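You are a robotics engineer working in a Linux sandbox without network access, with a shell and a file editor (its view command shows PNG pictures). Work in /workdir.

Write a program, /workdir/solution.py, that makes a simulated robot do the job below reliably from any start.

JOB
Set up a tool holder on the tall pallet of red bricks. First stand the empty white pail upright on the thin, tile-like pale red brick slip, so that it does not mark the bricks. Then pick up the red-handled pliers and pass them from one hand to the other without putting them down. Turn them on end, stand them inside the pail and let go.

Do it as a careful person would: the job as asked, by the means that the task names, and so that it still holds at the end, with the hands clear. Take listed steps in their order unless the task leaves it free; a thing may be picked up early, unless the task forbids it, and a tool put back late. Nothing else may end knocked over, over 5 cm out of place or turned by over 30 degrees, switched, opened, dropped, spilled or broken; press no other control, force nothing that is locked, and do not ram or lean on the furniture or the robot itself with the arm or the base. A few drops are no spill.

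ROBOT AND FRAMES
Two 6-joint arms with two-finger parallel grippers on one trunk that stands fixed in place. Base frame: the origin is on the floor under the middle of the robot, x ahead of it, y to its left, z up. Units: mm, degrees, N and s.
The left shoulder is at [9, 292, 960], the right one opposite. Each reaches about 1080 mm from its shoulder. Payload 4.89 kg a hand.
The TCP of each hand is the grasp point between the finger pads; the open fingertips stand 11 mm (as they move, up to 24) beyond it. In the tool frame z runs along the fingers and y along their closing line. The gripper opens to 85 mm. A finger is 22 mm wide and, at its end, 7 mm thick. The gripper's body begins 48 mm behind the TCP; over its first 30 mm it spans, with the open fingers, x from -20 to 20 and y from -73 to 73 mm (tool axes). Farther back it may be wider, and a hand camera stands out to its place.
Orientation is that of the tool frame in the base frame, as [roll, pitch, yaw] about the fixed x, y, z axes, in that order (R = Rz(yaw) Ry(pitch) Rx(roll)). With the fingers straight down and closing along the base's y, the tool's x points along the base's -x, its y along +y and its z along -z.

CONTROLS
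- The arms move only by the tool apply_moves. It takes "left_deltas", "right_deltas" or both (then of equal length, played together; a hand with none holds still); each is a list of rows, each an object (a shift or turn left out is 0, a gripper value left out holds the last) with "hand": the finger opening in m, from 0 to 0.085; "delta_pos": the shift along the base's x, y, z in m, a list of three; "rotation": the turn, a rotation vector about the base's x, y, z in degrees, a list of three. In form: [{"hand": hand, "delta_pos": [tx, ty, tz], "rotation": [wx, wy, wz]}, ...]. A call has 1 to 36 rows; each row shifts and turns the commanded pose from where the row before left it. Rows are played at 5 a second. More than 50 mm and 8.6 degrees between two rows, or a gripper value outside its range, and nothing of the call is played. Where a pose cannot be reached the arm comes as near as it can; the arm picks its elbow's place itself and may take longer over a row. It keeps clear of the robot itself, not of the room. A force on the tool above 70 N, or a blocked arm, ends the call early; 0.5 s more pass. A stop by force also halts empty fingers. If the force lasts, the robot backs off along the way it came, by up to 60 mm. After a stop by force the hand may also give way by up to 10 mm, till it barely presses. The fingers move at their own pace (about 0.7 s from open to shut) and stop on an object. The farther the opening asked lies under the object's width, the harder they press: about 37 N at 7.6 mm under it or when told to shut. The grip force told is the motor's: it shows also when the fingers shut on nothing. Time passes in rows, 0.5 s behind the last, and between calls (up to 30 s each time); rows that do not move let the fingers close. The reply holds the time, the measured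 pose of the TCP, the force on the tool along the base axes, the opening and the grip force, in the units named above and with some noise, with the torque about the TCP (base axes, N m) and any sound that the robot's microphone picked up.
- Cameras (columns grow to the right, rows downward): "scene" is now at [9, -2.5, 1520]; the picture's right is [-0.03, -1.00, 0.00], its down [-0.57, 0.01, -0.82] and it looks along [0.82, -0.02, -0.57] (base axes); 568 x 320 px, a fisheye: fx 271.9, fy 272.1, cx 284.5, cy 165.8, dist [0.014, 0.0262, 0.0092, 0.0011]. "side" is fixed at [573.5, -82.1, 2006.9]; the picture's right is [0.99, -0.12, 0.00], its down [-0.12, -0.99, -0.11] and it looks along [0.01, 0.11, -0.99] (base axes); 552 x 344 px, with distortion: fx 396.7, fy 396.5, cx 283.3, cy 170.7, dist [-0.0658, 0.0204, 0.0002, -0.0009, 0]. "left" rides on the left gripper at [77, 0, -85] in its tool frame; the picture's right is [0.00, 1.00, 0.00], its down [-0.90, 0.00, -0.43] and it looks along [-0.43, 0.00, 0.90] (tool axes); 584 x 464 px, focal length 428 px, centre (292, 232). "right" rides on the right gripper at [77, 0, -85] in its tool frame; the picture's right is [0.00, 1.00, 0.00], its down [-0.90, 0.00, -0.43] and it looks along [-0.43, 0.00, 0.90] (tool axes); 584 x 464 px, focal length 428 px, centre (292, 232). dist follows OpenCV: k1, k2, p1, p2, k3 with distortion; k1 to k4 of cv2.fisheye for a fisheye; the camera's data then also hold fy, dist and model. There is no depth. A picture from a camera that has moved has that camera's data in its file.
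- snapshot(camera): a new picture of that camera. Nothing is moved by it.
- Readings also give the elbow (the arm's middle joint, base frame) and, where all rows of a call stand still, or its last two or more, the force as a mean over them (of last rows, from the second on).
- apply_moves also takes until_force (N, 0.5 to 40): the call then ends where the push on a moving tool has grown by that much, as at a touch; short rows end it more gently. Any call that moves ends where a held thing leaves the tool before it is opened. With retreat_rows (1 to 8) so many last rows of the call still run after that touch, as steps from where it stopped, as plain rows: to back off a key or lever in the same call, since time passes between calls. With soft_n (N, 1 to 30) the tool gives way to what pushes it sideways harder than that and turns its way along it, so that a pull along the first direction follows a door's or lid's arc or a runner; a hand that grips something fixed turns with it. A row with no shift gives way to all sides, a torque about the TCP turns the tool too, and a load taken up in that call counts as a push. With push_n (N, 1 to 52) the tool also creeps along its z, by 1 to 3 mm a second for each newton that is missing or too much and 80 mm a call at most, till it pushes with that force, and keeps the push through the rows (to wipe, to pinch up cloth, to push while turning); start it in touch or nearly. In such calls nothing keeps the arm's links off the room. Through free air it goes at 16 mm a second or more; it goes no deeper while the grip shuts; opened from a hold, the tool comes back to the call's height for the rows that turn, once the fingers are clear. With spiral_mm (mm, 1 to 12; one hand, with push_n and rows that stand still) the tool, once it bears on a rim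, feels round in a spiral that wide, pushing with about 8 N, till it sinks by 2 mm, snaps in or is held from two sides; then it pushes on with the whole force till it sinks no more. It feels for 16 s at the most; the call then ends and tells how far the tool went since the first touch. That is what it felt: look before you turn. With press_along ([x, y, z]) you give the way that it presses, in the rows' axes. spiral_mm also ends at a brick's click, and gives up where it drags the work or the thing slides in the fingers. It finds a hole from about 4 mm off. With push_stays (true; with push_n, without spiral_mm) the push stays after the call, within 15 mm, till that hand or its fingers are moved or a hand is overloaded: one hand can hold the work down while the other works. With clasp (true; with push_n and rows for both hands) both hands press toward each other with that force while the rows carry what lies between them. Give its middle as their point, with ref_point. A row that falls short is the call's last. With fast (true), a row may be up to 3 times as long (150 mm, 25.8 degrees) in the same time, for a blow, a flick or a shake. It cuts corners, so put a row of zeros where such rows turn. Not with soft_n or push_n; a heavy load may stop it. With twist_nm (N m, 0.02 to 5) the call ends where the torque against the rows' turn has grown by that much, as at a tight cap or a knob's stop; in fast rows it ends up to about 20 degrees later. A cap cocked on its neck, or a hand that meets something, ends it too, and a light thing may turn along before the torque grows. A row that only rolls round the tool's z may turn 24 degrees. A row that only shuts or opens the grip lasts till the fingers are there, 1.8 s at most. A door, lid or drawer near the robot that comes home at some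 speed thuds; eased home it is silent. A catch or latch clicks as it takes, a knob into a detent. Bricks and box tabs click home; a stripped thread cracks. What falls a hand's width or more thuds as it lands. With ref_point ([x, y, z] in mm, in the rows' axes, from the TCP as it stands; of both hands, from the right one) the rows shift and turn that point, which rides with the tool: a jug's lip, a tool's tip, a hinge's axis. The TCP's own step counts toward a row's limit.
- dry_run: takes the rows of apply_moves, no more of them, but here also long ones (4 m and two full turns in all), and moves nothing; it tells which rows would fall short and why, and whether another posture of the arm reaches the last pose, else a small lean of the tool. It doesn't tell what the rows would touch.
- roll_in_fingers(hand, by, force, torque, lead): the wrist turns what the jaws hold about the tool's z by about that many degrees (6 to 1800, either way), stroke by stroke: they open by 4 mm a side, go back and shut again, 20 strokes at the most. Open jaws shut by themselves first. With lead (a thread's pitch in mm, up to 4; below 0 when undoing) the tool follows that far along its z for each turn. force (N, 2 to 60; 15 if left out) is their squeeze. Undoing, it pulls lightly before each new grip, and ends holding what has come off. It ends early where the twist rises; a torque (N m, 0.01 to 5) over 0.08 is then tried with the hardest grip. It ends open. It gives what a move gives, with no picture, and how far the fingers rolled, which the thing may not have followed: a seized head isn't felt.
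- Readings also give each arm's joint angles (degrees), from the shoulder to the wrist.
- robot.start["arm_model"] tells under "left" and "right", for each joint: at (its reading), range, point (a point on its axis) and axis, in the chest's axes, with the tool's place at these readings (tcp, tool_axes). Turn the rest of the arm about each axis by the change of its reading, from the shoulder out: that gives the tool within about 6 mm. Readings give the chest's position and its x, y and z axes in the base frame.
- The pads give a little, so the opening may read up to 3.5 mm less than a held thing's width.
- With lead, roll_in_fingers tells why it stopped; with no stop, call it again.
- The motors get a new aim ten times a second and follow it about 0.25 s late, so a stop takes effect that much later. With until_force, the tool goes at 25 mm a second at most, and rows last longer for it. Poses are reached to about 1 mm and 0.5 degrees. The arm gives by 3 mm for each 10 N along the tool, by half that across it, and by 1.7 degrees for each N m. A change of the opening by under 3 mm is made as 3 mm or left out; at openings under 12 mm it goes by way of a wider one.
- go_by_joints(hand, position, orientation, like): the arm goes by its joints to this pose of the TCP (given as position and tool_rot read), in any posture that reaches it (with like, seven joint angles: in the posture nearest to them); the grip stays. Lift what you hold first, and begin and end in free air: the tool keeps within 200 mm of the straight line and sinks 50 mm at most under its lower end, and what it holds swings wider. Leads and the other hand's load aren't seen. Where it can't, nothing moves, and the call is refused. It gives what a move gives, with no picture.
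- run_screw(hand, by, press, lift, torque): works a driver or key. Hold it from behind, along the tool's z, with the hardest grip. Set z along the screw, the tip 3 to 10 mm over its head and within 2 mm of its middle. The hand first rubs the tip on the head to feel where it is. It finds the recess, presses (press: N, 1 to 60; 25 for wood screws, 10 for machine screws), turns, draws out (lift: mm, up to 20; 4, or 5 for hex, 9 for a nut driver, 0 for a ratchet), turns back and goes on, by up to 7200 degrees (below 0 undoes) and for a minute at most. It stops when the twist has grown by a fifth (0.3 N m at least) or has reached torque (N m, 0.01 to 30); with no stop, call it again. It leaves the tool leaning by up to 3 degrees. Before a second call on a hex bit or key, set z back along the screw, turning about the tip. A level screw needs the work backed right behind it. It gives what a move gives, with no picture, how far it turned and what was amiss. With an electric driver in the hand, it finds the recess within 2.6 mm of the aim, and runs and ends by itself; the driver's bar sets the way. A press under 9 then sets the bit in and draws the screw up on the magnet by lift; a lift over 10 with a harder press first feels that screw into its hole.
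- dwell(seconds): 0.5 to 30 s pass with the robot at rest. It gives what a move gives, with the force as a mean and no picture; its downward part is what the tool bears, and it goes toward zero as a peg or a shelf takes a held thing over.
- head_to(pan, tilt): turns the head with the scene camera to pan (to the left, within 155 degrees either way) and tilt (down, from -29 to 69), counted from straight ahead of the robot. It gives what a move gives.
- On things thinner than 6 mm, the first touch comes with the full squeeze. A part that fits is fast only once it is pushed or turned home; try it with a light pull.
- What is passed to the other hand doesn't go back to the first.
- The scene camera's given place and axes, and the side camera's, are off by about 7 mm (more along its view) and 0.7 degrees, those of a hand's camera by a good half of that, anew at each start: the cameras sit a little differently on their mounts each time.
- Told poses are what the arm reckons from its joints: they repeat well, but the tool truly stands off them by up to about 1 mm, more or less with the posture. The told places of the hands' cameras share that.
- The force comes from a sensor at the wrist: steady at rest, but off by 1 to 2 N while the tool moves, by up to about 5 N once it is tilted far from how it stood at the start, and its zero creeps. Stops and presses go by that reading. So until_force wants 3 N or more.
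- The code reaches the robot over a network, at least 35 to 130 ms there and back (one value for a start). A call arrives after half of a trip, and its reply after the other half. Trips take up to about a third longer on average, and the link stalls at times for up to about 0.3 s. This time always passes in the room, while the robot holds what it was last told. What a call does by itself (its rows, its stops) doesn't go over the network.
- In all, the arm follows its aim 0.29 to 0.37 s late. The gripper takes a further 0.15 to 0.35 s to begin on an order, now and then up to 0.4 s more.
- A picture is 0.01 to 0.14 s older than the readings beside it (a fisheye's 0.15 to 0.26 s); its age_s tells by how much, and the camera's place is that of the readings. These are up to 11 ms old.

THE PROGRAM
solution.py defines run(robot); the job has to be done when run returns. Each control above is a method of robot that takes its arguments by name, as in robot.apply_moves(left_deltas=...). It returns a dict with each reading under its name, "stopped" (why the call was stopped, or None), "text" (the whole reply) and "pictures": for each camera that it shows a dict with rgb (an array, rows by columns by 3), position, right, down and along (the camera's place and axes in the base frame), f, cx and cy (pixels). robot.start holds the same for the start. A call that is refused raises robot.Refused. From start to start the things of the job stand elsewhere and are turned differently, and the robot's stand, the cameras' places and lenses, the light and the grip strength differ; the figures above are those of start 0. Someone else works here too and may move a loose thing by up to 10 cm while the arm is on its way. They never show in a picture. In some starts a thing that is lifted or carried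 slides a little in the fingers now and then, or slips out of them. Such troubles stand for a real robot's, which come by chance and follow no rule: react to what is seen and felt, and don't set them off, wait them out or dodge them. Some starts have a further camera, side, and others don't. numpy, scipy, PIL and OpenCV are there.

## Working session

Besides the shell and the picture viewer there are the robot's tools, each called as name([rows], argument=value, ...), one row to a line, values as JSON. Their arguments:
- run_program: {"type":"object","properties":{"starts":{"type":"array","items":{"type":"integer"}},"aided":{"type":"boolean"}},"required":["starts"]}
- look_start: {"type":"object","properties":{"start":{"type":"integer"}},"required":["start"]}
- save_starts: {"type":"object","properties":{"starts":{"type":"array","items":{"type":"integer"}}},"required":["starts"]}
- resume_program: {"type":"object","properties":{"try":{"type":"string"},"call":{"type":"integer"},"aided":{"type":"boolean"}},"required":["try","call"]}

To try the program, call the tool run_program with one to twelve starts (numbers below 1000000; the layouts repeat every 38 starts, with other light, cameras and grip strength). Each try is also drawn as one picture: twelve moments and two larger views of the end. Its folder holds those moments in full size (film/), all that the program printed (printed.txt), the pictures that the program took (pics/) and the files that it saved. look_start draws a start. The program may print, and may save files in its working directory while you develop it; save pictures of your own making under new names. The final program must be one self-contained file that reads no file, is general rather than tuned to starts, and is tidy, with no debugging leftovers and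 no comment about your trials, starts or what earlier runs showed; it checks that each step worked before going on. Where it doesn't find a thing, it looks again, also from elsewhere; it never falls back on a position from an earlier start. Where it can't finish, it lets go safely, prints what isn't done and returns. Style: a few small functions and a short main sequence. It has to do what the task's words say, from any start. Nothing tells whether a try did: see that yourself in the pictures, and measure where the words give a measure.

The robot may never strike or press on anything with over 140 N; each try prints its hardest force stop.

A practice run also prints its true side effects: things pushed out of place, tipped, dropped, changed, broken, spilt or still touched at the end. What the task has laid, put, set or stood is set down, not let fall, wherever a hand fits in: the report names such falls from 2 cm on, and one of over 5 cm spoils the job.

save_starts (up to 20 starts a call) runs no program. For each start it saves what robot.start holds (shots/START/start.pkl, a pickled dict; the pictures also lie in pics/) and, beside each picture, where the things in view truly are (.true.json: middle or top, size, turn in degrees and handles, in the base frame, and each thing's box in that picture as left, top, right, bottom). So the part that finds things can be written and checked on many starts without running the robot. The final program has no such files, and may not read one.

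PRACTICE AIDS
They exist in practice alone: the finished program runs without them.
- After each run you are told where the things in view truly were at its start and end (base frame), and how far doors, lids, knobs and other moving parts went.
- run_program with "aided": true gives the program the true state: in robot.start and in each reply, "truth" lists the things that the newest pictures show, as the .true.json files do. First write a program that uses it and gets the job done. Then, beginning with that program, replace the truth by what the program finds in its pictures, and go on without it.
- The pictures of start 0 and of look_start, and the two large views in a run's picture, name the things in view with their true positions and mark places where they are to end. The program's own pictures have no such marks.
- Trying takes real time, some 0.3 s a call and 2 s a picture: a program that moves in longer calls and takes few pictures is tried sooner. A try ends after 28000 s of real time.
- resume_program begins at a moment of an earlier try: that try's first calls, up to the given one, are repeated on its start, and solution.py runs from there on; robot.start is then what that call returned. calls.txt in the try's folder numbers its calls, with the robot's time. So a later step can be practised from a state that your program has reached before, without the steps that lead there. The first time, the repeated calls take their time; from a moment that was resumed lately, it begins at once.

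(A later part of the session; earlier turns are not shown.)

View /tmp/scene0.png

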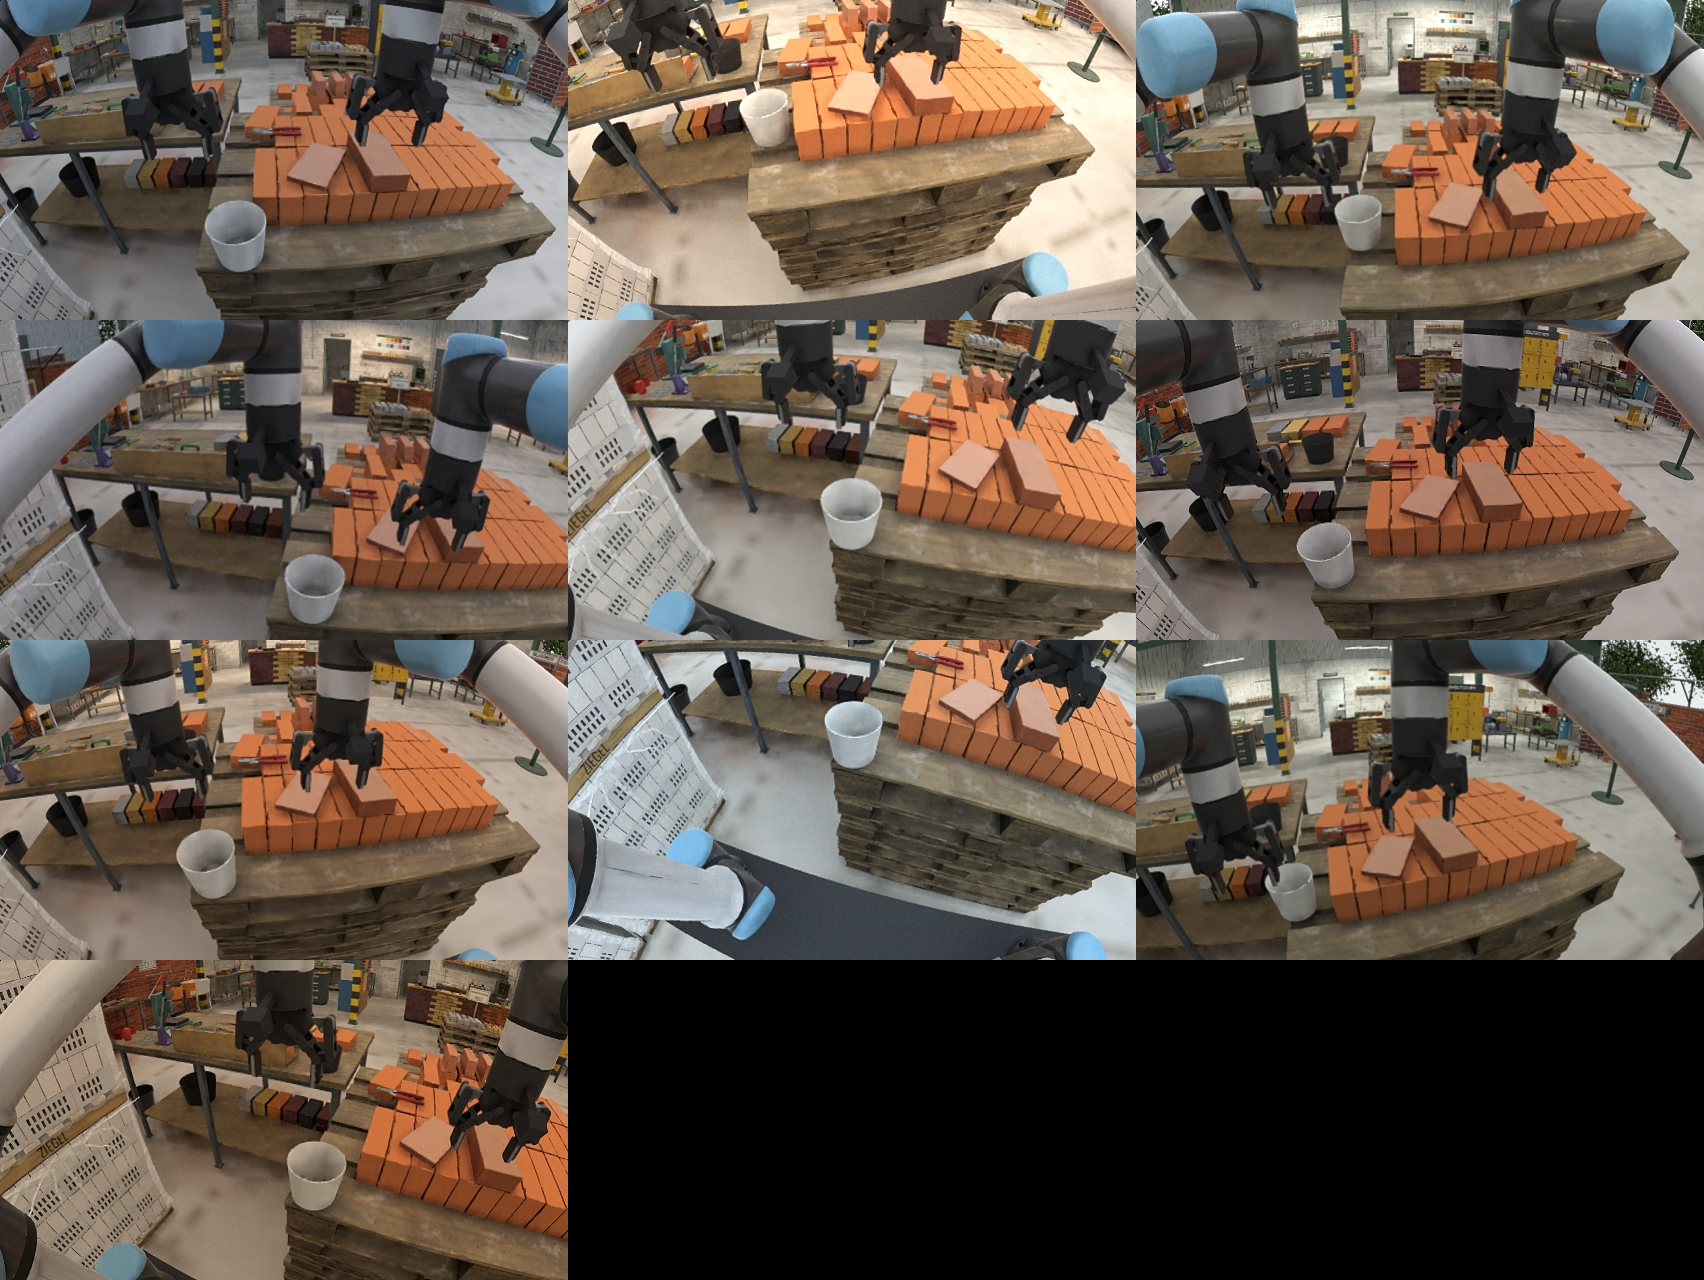

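View /tmp/side0.png

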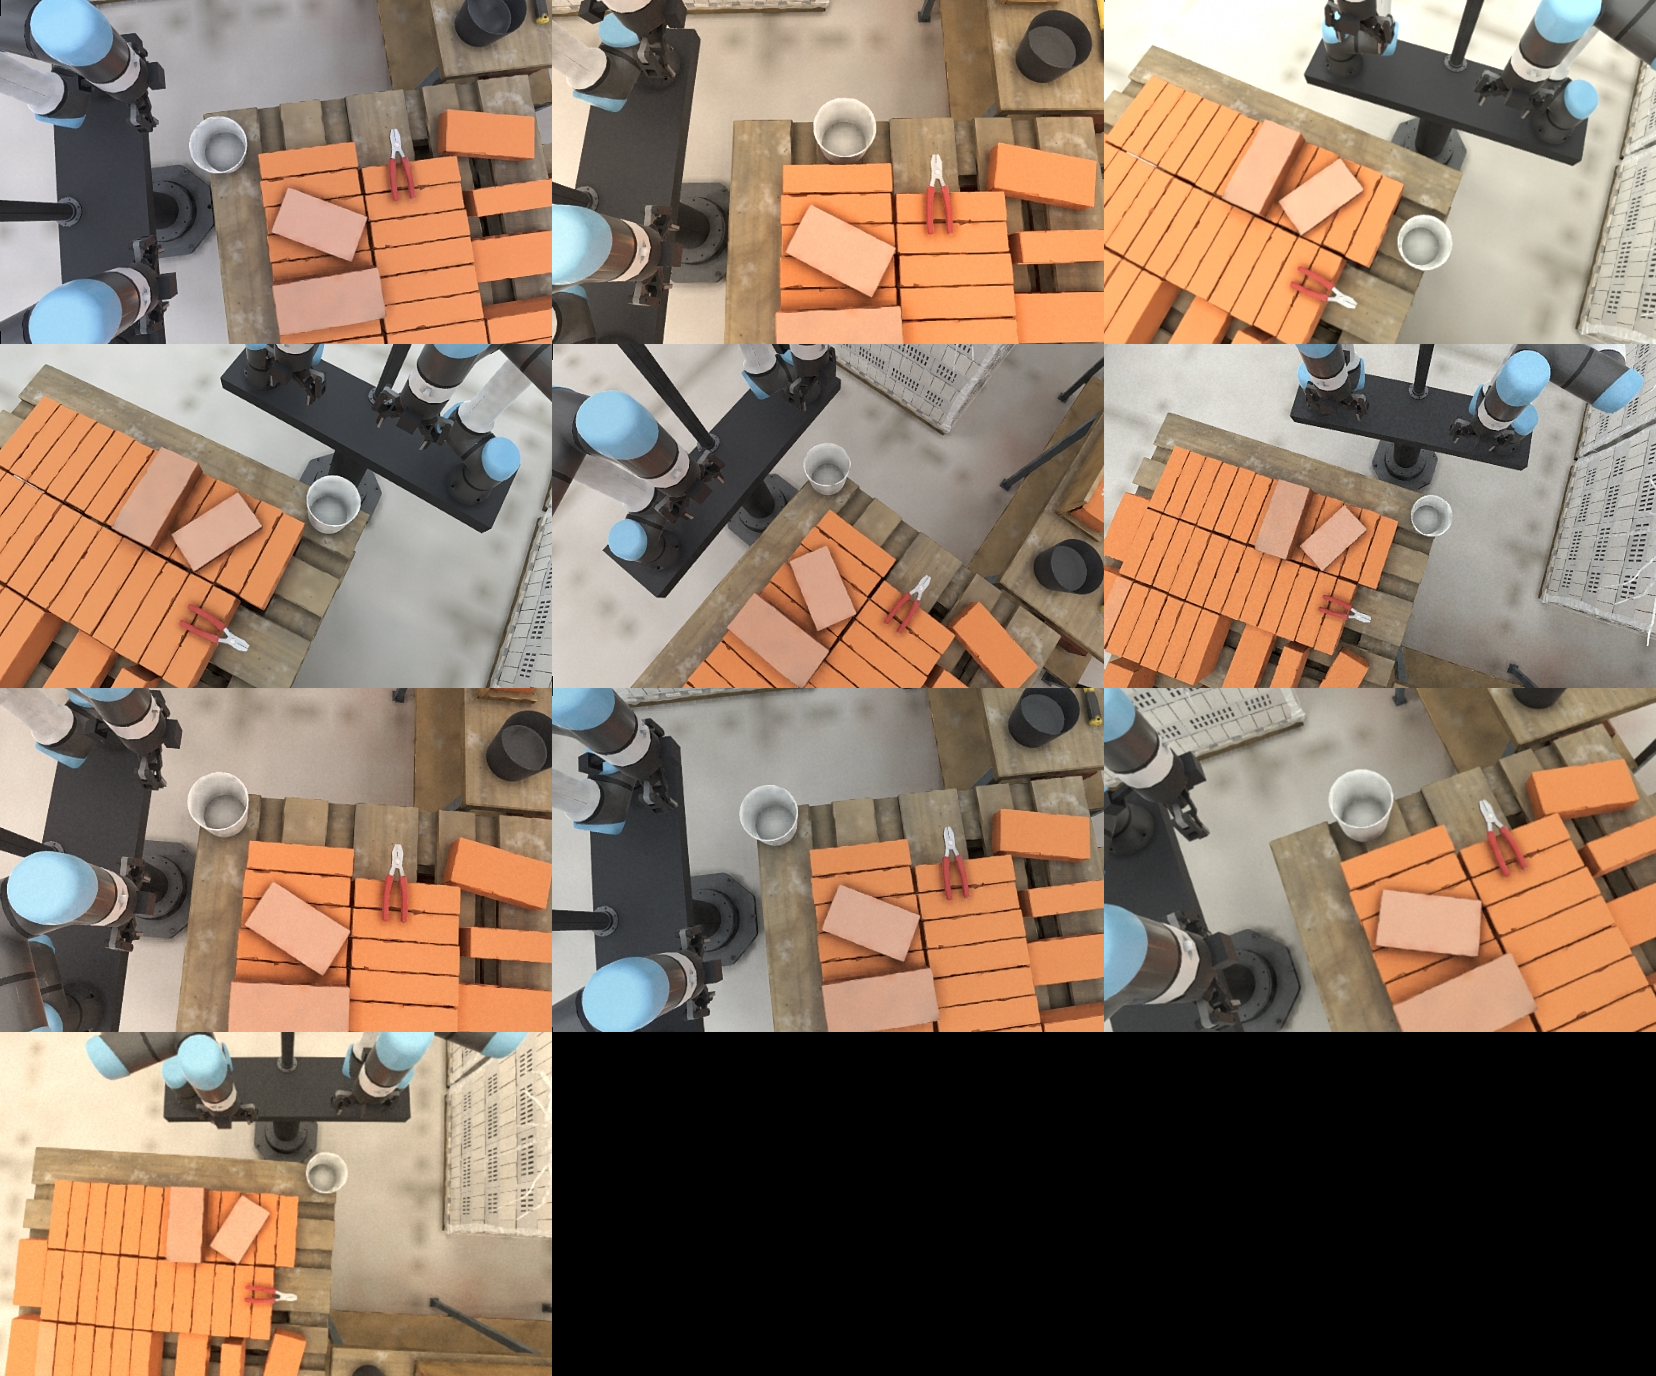

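View /tmp/side1.png

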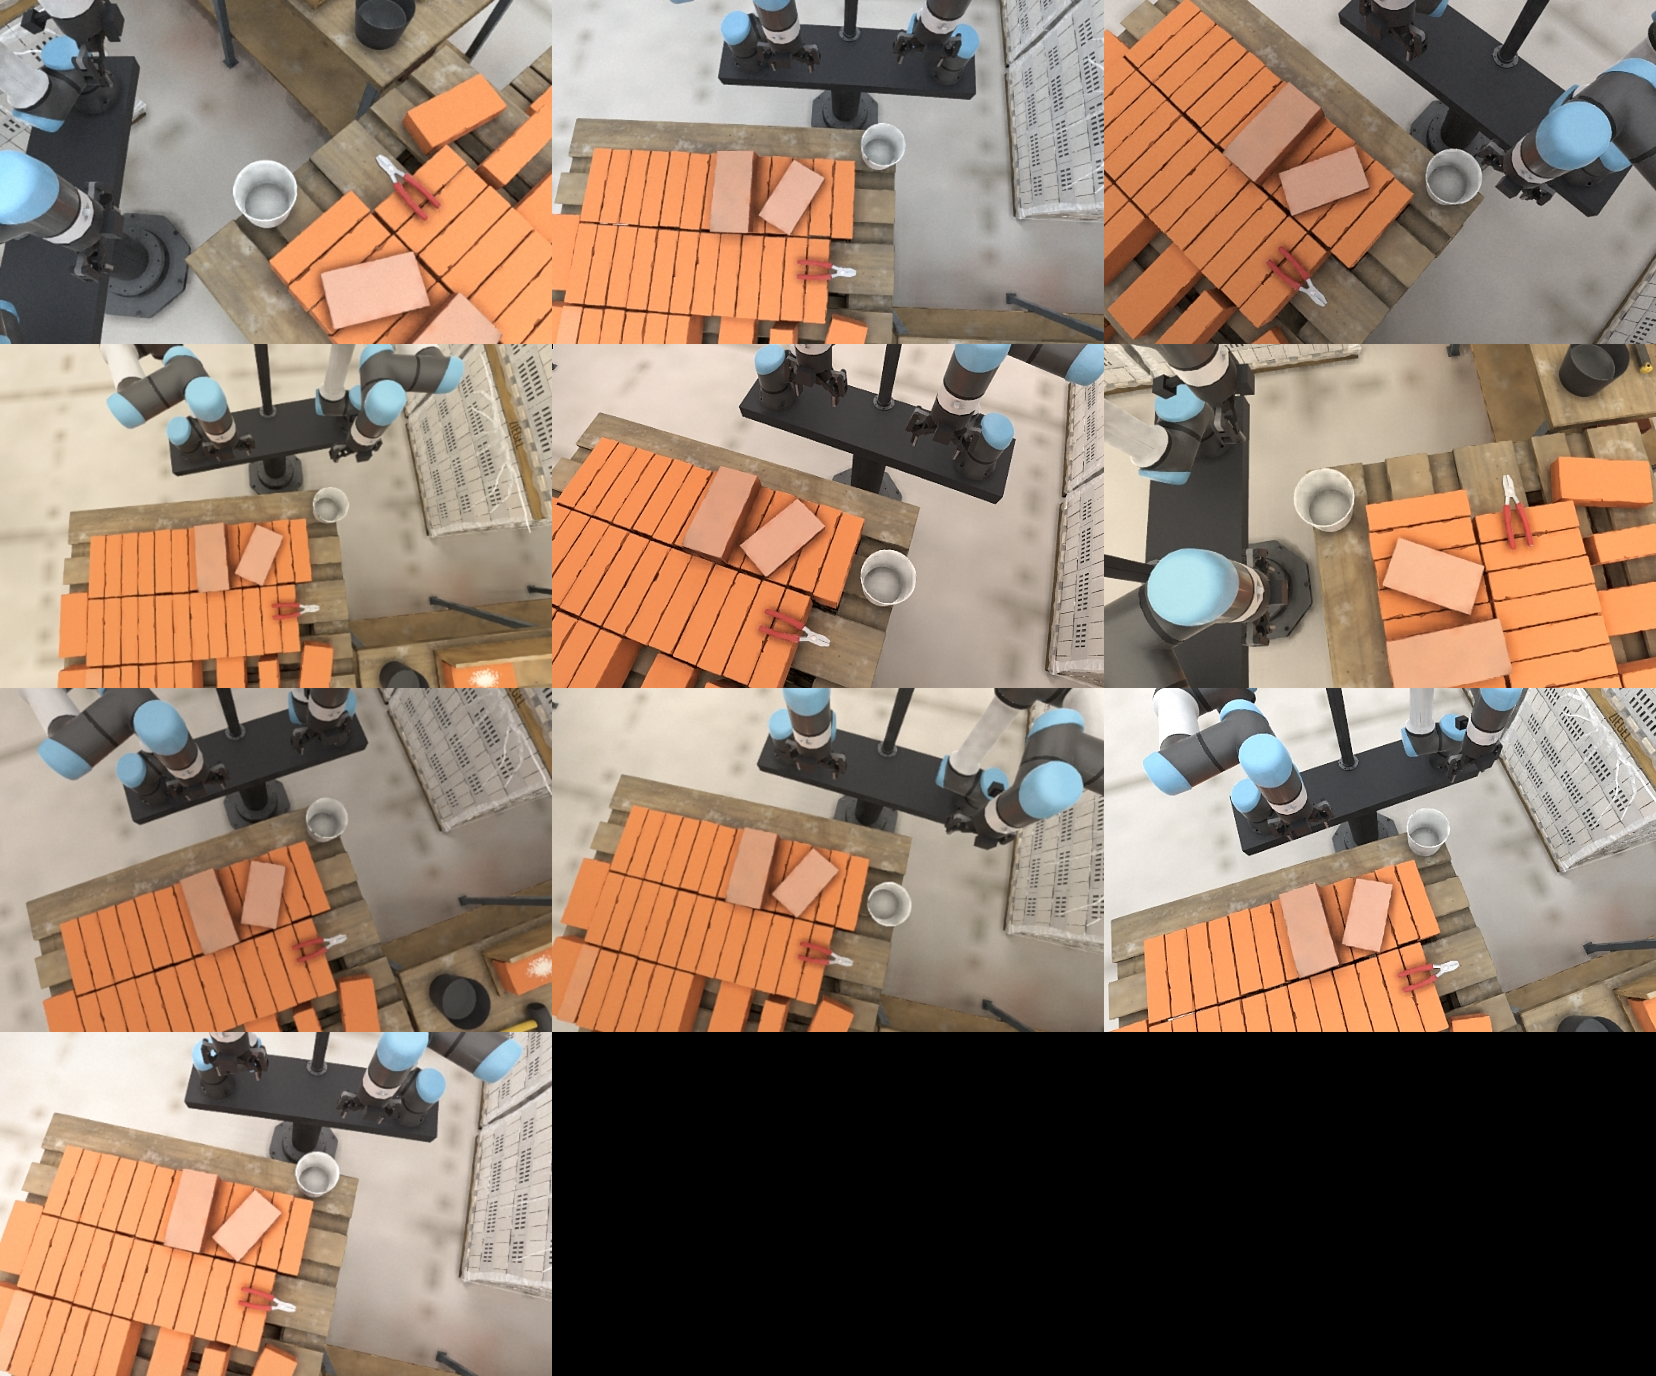

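View /tmp/scene1.png

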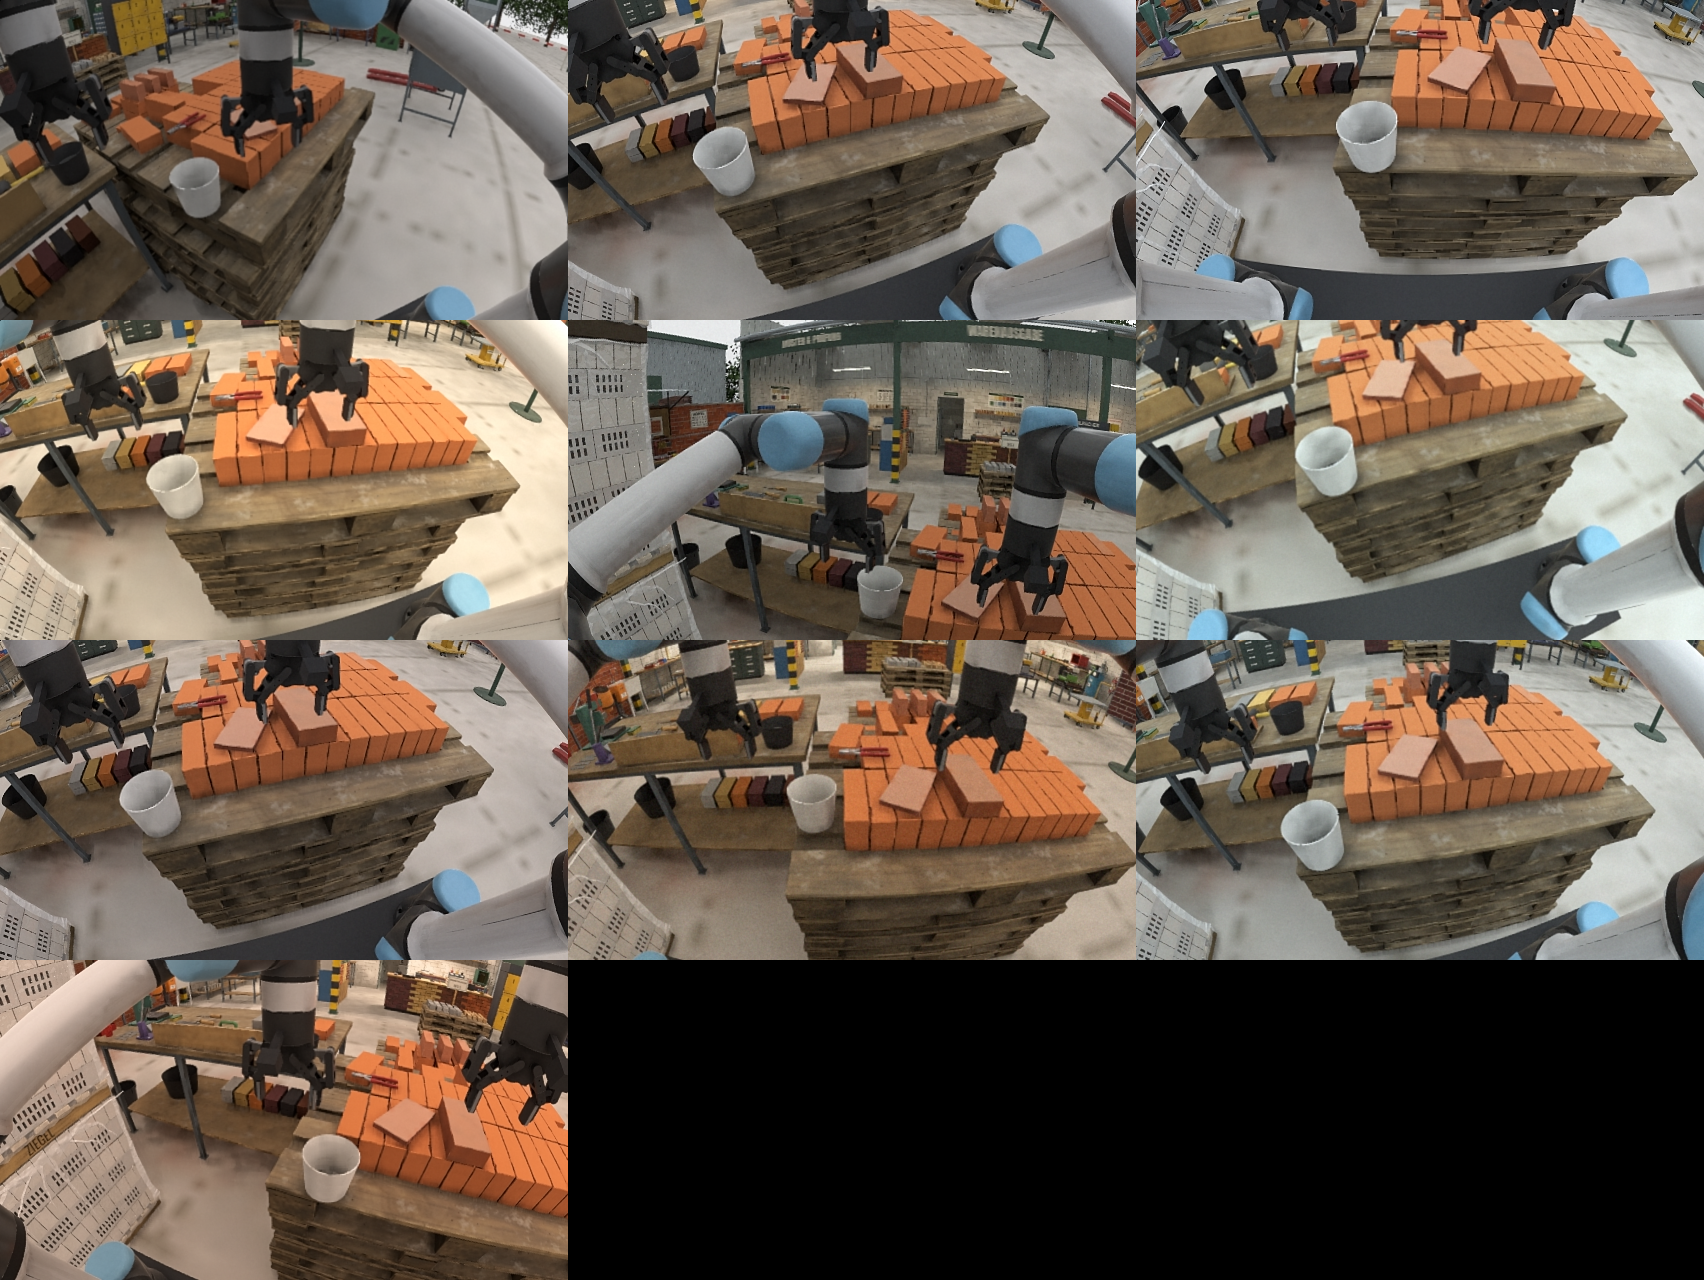

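save_starts(starts=[20,21,22,23,24,25,26,27,28,29,30,31,32,33,34,35,36,37])

```text
shots/20: start.pkl, pics/000_scene.true.json, pics/000_right.true.json, pics/000_left.true.json, pics/000_side.true.json
shots/21: start.pkl, pics/000_scene.true.json, pics/000_right.true.json, pics/000_left.true.json, pics/000_side.true.json
shots/22: start.pkl, pics/000_scene.true.json, pics/000_right.true.json, pics/000_left.true.json, pics/000_side.true.json
shots/23: start.pkl, pics/000_scene.true.json, pics/000_right.true.json, pics/000_left.true.json, pics/000_side.true.json
shots/24: start.pkl, pics/000_scene.true.json, pics/000_right.true.json, pics/000_left.true.json, pics/000_side.true.json
shots/25: start.pkl, pics/000_scene.true.json, pics/000_right.true.json, pics/000_left.true.json, pics/000_side.true.json
shots/26: start.pkl, pics/000_scene.true.json, pics/000_right.true.json, pics/000_left.true.json, pics/000_side.true.json
shots/27: start.pkl, pics/000_scene.true.json, pics/000_right.true.json, pics/000_left.true.json, pics/000_side.true.json
shots/28: start.pkl, pics/000_scene.true.json, pics/000_right.true.json, pics/000_left.true.json, pics/000_side.true.json
shots/29: start.pkl, pics/000_scene.true.json, pics/000_right.true.json, pics/000_left.true.json, pics/000_side.true.json
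shots/30: start.pkl, pics/000_scene.true.json, pics/000_right.true.json, pics/000_left.true.json, pics/000_side.true.json
shots/31: start.pkl, pics/000_scene.true.json, pics/000_right.true.json, pics/000_left.true.json, pics/000_side.true.json
shots/32: start.pkl, pics/000_scene.true.json, pics/000_right.true.json, pics/000_left.true.json, pics/000_side.true.json
shots/33: start.pkl, pics/000_scene.true.json, pics/000_right.true.json, pics/000_left.true.json, pics/000_side.true.json
shots/34: start.pkl, pics/000_scene.true.json, pics/000_right.true.json, pics/000_left.true.json, pics/000_side.true.json
shots/35: start.pkl, pics/000_scene.true.json, pics/000_right.true.json, pics/000_left.true.json, pics/000_side.true.json
shots/36: start.pkl, pics/000_scene.true.json, pics/000_right.true.json, pics/000_left.true.json, pics/000_side.true.json
shots/37: start.pkl, pics/000_scene.true.json, pics/000_right.true.json, pics/000_left.true.json, pics/000_side.true.json
```

```bash
cd /workdir; python3 -c "
import pickle,json,glob
for i in range(20,38):
    s=pickle.load(open(f'shots/{i}/start.pkl','rb'))
    seen={}
    for f in glob.glob(f'shots/{i}/pics/*.true.json'):
        for t in json.load(open(f))['things']:
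            if 'centre' in t: seen[(t['name'],tuple(t['centre']))]=t
    out=[]
    for k,t in sorted(seen.items()):
        if t['name']=='facing brick' : continue
        out.append(f\"{t['name'][:6]} {[int(v) for v in t['centre']]} {t['yaw']}\")
    print(i,len(s['pictures']),s['left_position'],s['right_position'],' | '.join(out))
"
python3 -c "
from PIL import Image
import os
for cam,(w,h) in dict(scene=(568,320)).items():
    im=Image.new('RGB',(w*3,h*6))
    for j,i in enumerate(range(20,38)):
        p=f'shots/{i}/pics/000_{cam}.png'
        if os.path.exists(p): im.paste(Image.open(p),((j%3)*w,(j//3)*h))
    im.resize((w*9//4,h*18//4)).save(f'/tmp/{cam}2.png')
"
```

```text
20 4 [429.5, 201.2, 1274.9] [355.3, -156.5, 1298.7] brick  [675, -102, 1066] 154.0 | gravel [455, 22, 1005] 90.0 | pliers [887, 24, 1065] 93.0
21 4 [327.7, 208.2, 1335.6] [377.7, -87.0, 1275.2] brick  [699, -73, 1066] 157.0 | gravel [684, 241, 1005] 42.0 | pliers [905, 62, 1065] 95.0
22 4 [360.0, 144.7, 1308.9] [425.7, -209.4, 1274.8] brick  [764, -233, 1066] -170.0 | gravel [587, 9, 1005] 178.0 | pliers [863, -7, 1065] 128.0
23 4 [364.8, 133.5, 1298.8] [410.6, -236.3, 1274.6] brick  [645, -189, 1066] 151.0 | gravel [439, 11, 1005] -120.0 | pliers [864, -76, 1065] 89.0
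24 4 [418.8, 223.0, 1274.9] [375.5, -97.1, 1300.6] brick  [616, -122, 1066] 157.0 | gravel [388, 109, 1005] 165.0 | pliers [821, 15, 1065] 96.0
25 4 [461.4, 318.1, 1275.0] [380.9, -72.0, 1275.0] brick  [653, -60, 1066] 156.0 | gravel [474, 218, 1005] -84.0 | pliers [862, 70, 1065] 94.0
26 4 [331.1, 202.5, 1345.8] [359.4, -147.0, 1274.6] brick  [668, -128, 1066] 146.0 | gravel [487, 174, 1005] 162.0 | pliers [895, -34, 1065] 84.0
27 4 [347.1, 174.1, 1295.4] [363.7, -134.9, 1301.7] brick  [702, -33, 1066] 146.0 | gravel [499, 17, 1005] -157.0 | pliers [930, 62, 1065] 85.0
28 4 [365.9, 127.5, 1274.2] [362.8, -136.6, 1274.7] brick  [825, -204, 1066] -168.0 | gravel [649, 7, 1005] -35.0 | pliers [916, 26, 1065] 130.0
29 4 [369.5, 119.3, 1275.1] [369.2, -119.9, 1274.8] brick  [688, -59, 1066] 145.0 | gravel [493, 33, 1005] -129.0 | pliers [918, 31, 1065] 83.0
30 4 [393.6, 264.5, 1275.1] [367.0, -125.3, 1275.0] brick  [664, -79, 1066] 156.0 | gravel [435, 190, 1005] -177.0 | pliers [873, 53, 1065] 94.0
31 4 [344.7, 178.4, 1307.8] [364.8, -132.5, 1320.4] brick  [633, -176, 1066] 148.0 | gravel [436, 108, 1005] -8.0 | pliers [859, -76, 1065] 86.0
32 4 [359.7, 145.4, 1335.1] [360.8, -141.3, 1275.0] brick  [626, -80, 1066] 153.0 | gravel [417, 116, 1005] 123.0 | pliers [840, 41, 1065] 91.0
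33 4 [360.1, 144.8, 1274.8] [365.0, -131.0, 1274.8] brick  [635, -123, 1066] 149.0 | gravel [481, 162, 1005] -166.0 | pliers [858, -18, 1065] 87.0
34 4 [368.6, 120.9, 1336.2] [353.6, -159.7, 1340.6] brick  [630, -162, 1066] 151.0 | gravel [424, -35, 1005] 63.0 | pliers [849, -48, 1065] 90.0
35 4 [359.5, 145.6, 1275.0] [371.6, -111.9, 1274.9] brick  [647, -102, 1066] 148.0 | gravel [449, 72, 1005] 177.0 | pliers [873, -3, 1065] 86.0
36 4 [350.8, 166.2, 1346.8] [355.1, -154.9, 1347.3] brick  [735, -112, 1066] 147.0 | gravel [549, 183, 1005] 68.0 | pliers [962, -14, 1065] 85.0
37 4 [352.5, 161.7, 1330.8] [372.3, -109.5, 1275.0] brick  [700, -34, 1066] 148.0 | gravel [501, 42, 1005] 122.0 | pliers [924, 68, 1065] 87.0
```

View /tmp/scene2.png

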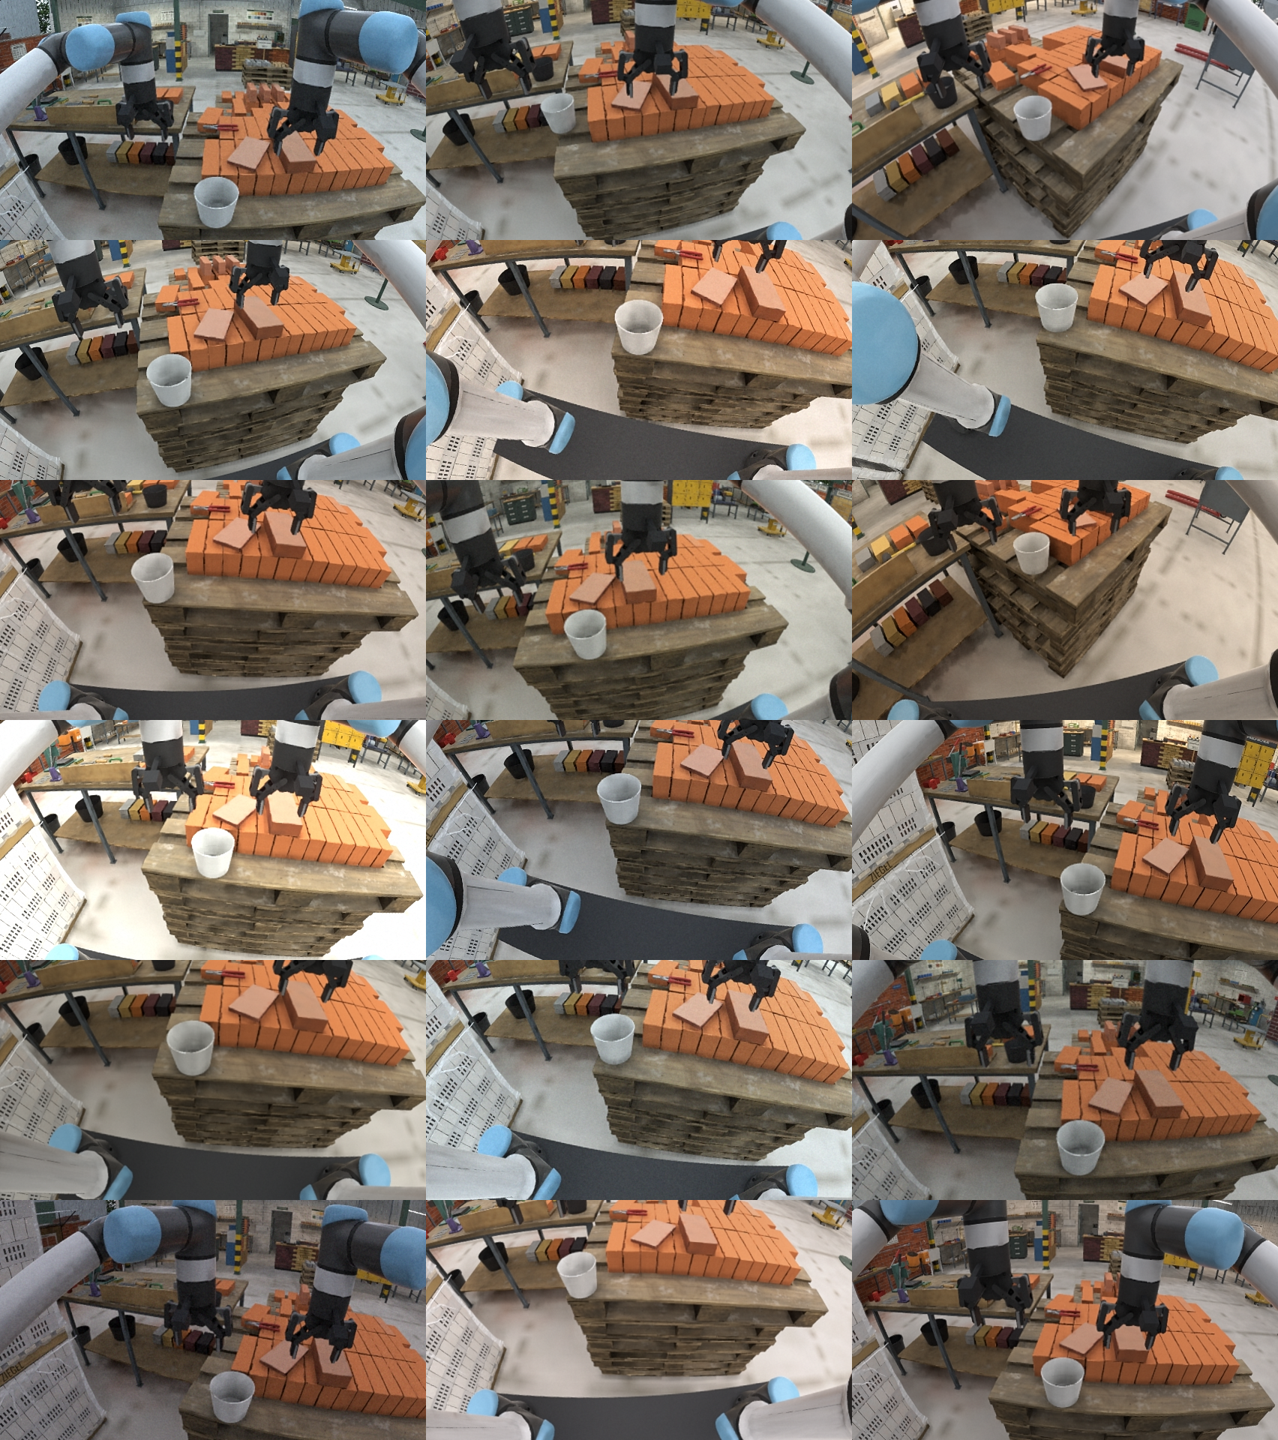

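```bash
mkdir -p /workdir/dev; cd /workdir/dev; cat > kin.py <<'EOF'
import numpy as np
from scipy.spatial.transform import Rotation as Rot
UP=np.array([0.,0.,1.])
def unit(v):
    v=np.asarray(v,float); return v/np.linalg.norm(v)
def turn(axis,deg): return Rot.from_rotvec(unit(axis)*np.radians(deg)).as_matrix()
def frame(z,y):
    z=unit(z); y=unit(y-z*(y@z)); return np.column_stack([np.cross(y,z),y,z])
def swing(a,b,axis):
    return np.degrees(np.arctan2(np.cross(a,b)@axis,a@b-(a@axis)*(b@axis)))
class Kin:
    def __init__(s,m,chest):
        keep=[0,1,3,4,5,6]
        s.at=np.array(m['at'])[keep]; s.range=np.array(m['range'])[keep]
        s.pt=np.array(m['point'])[keep]+chest; s.ax=np.array([unit(a) for a in np.array(m['axis'])[keep]])
        s.tcp=np.array(m['tcp'])+chest; s.R=np.array(m['tool_axes']).T
    def fk(s,q):
        R=np.eye(3); t=np.zeros(3); pts=[]
        for p,a,d in zip(s.pt,s.ax,q-s.at):
            pts.append(R@p+t); Q=turn(a,d); t=t+R@(p-Q@p); R=R@Q
        return R@s.tcp+t,R@s.R,pts
EOF
python3 -c "
import pickle,numpy as np
from kin import *
np.set_printoptions(precision=1,suppress=True)
s0=pickle.load(open('../shots/0/start.pkl','rb'))
for side in ('left','right'):
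  k=Kin(s0['arm_model'][side],np.array(s0['chest position']))
  n=k.ax[1]
  print('offsets',[(p-k.pt[0])@n for p in k.pt], [np.linalg.norm(np.cross(b-a,n)) for a,b in zip(k.pt,k.pt[1:])], np.linalg.norm(k.tcp-k.pt[5]))
  for i in (1,12,25,30):
    s=pickle.load(open(f'../shots/{i}/start.pkl','rb'))
    q=np.array(s[side+'_joint angles'])[[0,1,3,4,5,6]]
    p,R,pts=k.fk(q); print(q,p,s[side+'_position'],Rot.from_matrix(R).as_euler('xyz',True))
"
python3 -c "
from PIL import Image
im=Image.new('RGB',(1400,700))
im.paste(Image.open('../shots/6/pics/000_side.png').crop((350,135,450,245)).resize((636,700),Image.BICUBIC),(0,0))
im.paste(Image.open('../shots/0/pics/000_left.png').crop((120,110,340,330)).resize((700,700),Image.BICUBIC),(700,0))
im.save('/tmp/a.png')"
```

```text
offsets [np.float64(0.0), np.float64(-137.95307158201462), np.float64(-6.97436407396378), np.float64(-6.993193949969471), np.float64(-134.0459673102115), np.float64(-133.96608783621608)] [np.float64(0.006409957790559417), np.float64(424.9769854704139), np.float64(391.9762488282112), np.float64(0.05273965271054948), np.float64(141.4243388503889)] 142.10003518648395
[ 18.  -13.6  73.   59.4  90.   18. ] [ 339.6  188.1 1330.7] [339.6, 188.3, 1330.8] [180.   0. 180.]
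[12.2 -8.3 77.9 69.6 90.  12.2] [ 428.7  203.1 1275.3] [428.8, 203.5, 1274.9] [180.   0. 180.]
[ -4.7 -10.1  79.4  69.3  90.   -4.7] [ 461.9  318.5 1275.1] [461.4, 318.1, 1275.0] [180.   0. 180.]
[  3.6 -16.4  84.   67.6  90.    3.6] [ 393.4  264.6 1275.2] [393.6, 264.5, 1275.1] [180.   0. 180.]
offsets [np.float64(0.0), np.float64(137.98437850474312), np.float64(7.0359899544538305), np.float64(7.007271628109093), np.float64(133.97817197965614), np.float64(134.14330235613824)] [np.float64(0.035897907930888096), np.float64(424.9917758452303), np.float64(392.02910501040327), np.float64(0.021538744758544226), np.float64(141.3746184149006)] 142.1002814916282
[ 22.7 -11.9  80.8  69.   90.   22.8] [ 357.6 -150.4 1275.2] [357.6, -150.7, 1275.3] [180.    0.1 179.9]
[24.2 -7.9 71.8 63.8 90.  24.3] [ 363.8 -136.7 1311.3] [363.6, -136.4, 1311.5] [-180.    -0.1  179.9]
[30.9 -2.  72.3 70.3 90.  30.9] [ 381.   -71.9 1275. ] [380.9, -72.0, 1275.0] [180.   0. 180.]
[25.5 -8.6 78.2 69.7 90.  25.4] [ 367.3 -125.1 1275.1] [367.0, -125.3, 1275.0] [ 180.     0.1 -179.9]
```

View /tmp/a.png

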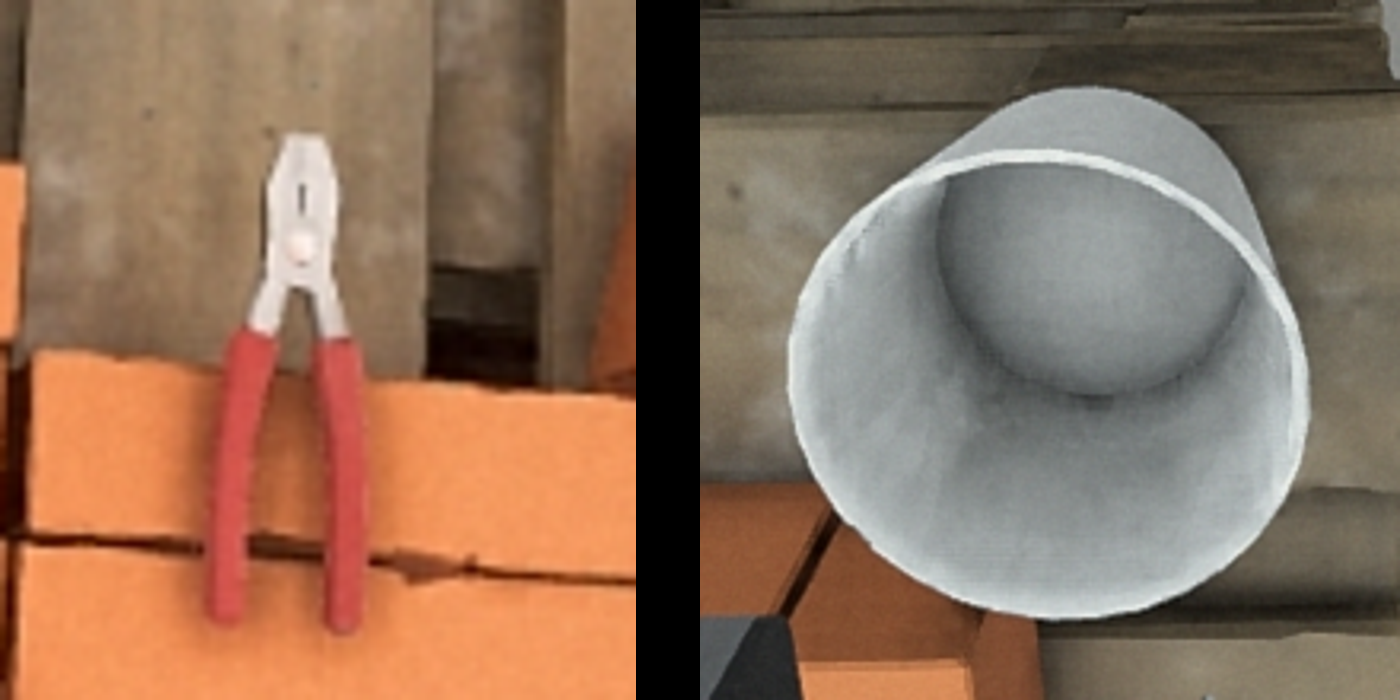

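```bash
cd /workdir/dev; cat >> kin.py <<'EOF'
LIM=np.array([[-170,170],[-95,112],[2,164],[-66,273],[-170,170],[-175,175]],float)
def ik(side,p,R):
    s=1 if side=='left' else -1
    base=np.array([60,420.*s,960]); z=R[:,2]
    W=p-242.1*z; d=W-base; r=np.hypot(d[0],d[1])
    if r<140: return None
    h=np.arctan2(d[1],d[0])+s*np.arcsin(134/r)
    e=np.array([np.cos(h),np.sin(h),0]); n=np.cross(UP,e)
    u=unit(np.cross(z,n))
    w=d-100*u; a,b=w@e,w[2]
    c=(a*a+b*b-425**2-392**2)/(2*425*392)
    if abs(c)>1: return None
    el=np.arccos(c); q2=np.arctan2(a,b)-np.arctan2(392*np.sin(el),425+392*c)
    pitch=np.arctan2(-u[2],u@e)
    q=np.degrees([-s*h,q2,el,q2+el-pitch,np.arccos(-s*z@n),0]); q[5]=swing(-u,R[:,0],-s*z)
    return q
def truth(i):
    import glob,json
    T={}
    for f in glob.glob(f'/workdir/shots/{i}/pics/*.true.json'):
        for t in json.load(open(f))['things']:
            if 'centre' in t and t['name']!='facing brick': T[t['name'].split()[-1]]=t
    return T
EOF
python3 -c "
import pickle,numpy as np
from kin import *
np.set_printoptions(precision=0,suppress=True,linewidth=200)
s0=pickle.load(open('../shots/0/start.pkl','rb'))
for side in ('left','right'):
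  k=Kin(s0['arm_model'][side],np.array(s0['chest position']))
  for q in ([10,20,50,100,40,110],[-10,0,90,30,130,-70]):
    p,R,_=k.fk(np.array(q,float)); print(q,ik(side,p,R))
for i in range(38):
    T=truth(i); c=np.array(T['pliers']['centre']); a=turn(UP,T['pliers']['yaw'])[:,0]
    out=[]
    for side,along,sg in (('left',10,1),('right',-30,-1)):
      o=[]
      for lean in (30,45,60):
        best=None
        for off in (0,5,10,15,20,25,30,35,40,50,60):
            b=turn(UP,off*sg)@a*sg
            z=-b*np.sin(np.radians(lean))-UP*np.cos(np.radians(lean))
            R=frame(z,np.cross(UP,b))
            if R[2,0]<0: R=frame(z,-np.cross(UP,b))
            q=ik(side,c+a*along+UP*10,R)
            if q is not None and q[2]>15: best=off;break
        o.append(best)
      out.append(o)
    print(i,c,T['pliers']['yaw'],out)
"
```

```text
[10, 20, 50, 100, 40, 110] [ 10.  20.  50. 100.  40. 110.]
[-10, 0, 90, 30, 130, -70] [-10.   0.  90.  30. 130. -70.]
[10, 20, 50, 100, 40, 110] [ 10.  20.  50. 100.  40. 110.]
[-10, 0, 90, 30, 130, -70] [-10.   0.  90.  30. 130. -70.]
0 [ 871.    6. 1065.] 91.0 [[0, 0, 0], [5, 0, 0]]
1 [ 846.   11. 1065.] 93.0 [[0, 0, 0], [0, 0, 0]]
2 [ 866. -131. 1065.] 85.0 [[40, 15, 5], [0, 0, 0]]
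3 [ 898.    5. 1065.] 95.0 [[10, 0, 0], [20, 5, 0]]
4 [ 847.  -73. 1065.] 88.0 [[10, 0, 0], [0, 0, 0]]
5 [ 892.  -68. 1065.] 84.0 [[35, 15, 5], [0, 0, 0]]
6 [ 856.  -36. 1065.] 90.0 [[5, 0, 0], [0, 0, 0]]
7 [ 899.    0. 1065.] 89.0 [[20, 5, 0], [15, 0, 0]]
8 [ 895. -100. 1065.] 86.0 [[60, 15, 5], [0, 0, 0]]
9 [ 876.  -60. 1065.] 86.0 [[20, 5, 0], [0, 0, 0]]
10 [ 923.   49. 1065.] 132.0 [[0, 0, 0], [None, None, 50]]
11 [ 892.  -18. 1065.] 91.0 [[15, 0, 0], [10, 0, 0]]
12 [ 869.    1. 1065.] 89.0 [[5, 0, 0], [0, 0, 0]]
13 [ 898.  -61. 1065.] 84.0 [[40, 15, 5], [0, 0, 0]]
14 [ 890.   80. 1065.] 94.0 [[0, 0, 0], [30, 10, 0]]
15 [ 880.   55. 1065.] 95.0 [[0, 0, 0], [20, 5, 0]]
16 [ 877.   14. 1065.] 90.0 [[5, 0, 0], [5, 0, 0]]
17 [ 832.    1. 1065.] 94.0 [[0, 0, 0], [0, 0, 0]]
18 [ 864.  -48. 1065.] 86.0 [[15, 0, 0], [0, 0, 0]]
19 [ 902.  -52. 1065.] 85.0 [[35, 15, 5], [5, 0, 0]]
20 [ 887.   24. 1065.] 93.0 [[5, 0, 0], [15, 5, 0]]
21 [ 905.   62. 1065.] 95.0 [[5, 0, 0], [35, 15, 5]]
22 [ 863.   -7. 1065.] 128.0 [[0, 0, 0], [50, 35, 30]]
23 [ 864.  -76. 1065.] 89.0 [[15, 0, 0], [0, 0, 0]]
24 [ 821.   15. 1065.] 96.0 [[0, 0, 0], [0, 0, 0]]
25 [ 862.   70. 1065.] 94.0 [[0, 0, 0], [15, 0, 0]]
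26 [ 895.  -34. 1065.] 84.0 [[30, 10, 5], [0, 0, 0]]
27 [ 930.   62. 1065.] 85.0 [[30, 15, 5], [50, 10, 0]]
28 [ 916.   26. 1065.] 130.0 [[0, 0, 0], [None, 60, 50]]
29 [ 918.   31. 1065.] 83.0 [[30, 15, 5], [20, 0, 0]]
30 [ 873.   53. 1065.] 94.0 [[0, 0, 0], [15, 0, 0]]
31 [ 859.  -76. 1065.] 86.0 [[15, 0, 0], [0, 0, 0]]
32 [ 840.   41. 1065.] 91.0 [[0, 0, 0], [0, 0, 0]]
33 [ 858.  -18. 1065.] 87.0 [[5, 0, 0], [0, 0, 0]]
34 [ 849.  -48. 1065.] 90.0 [[5, 0, 0], [0, 0, 0]]
35 [ 873.   -3. 1065.] 86.0 [[10, 0, 0], [0, 0, 0]]
36 [ 962.  -14. 1065.] 85.0 [[None, 35, 20], [50, 15, 5]]
37 [ 924.   68. 1065.] 87.0 [[20, 10, 5], [50, 10, 0]]
```

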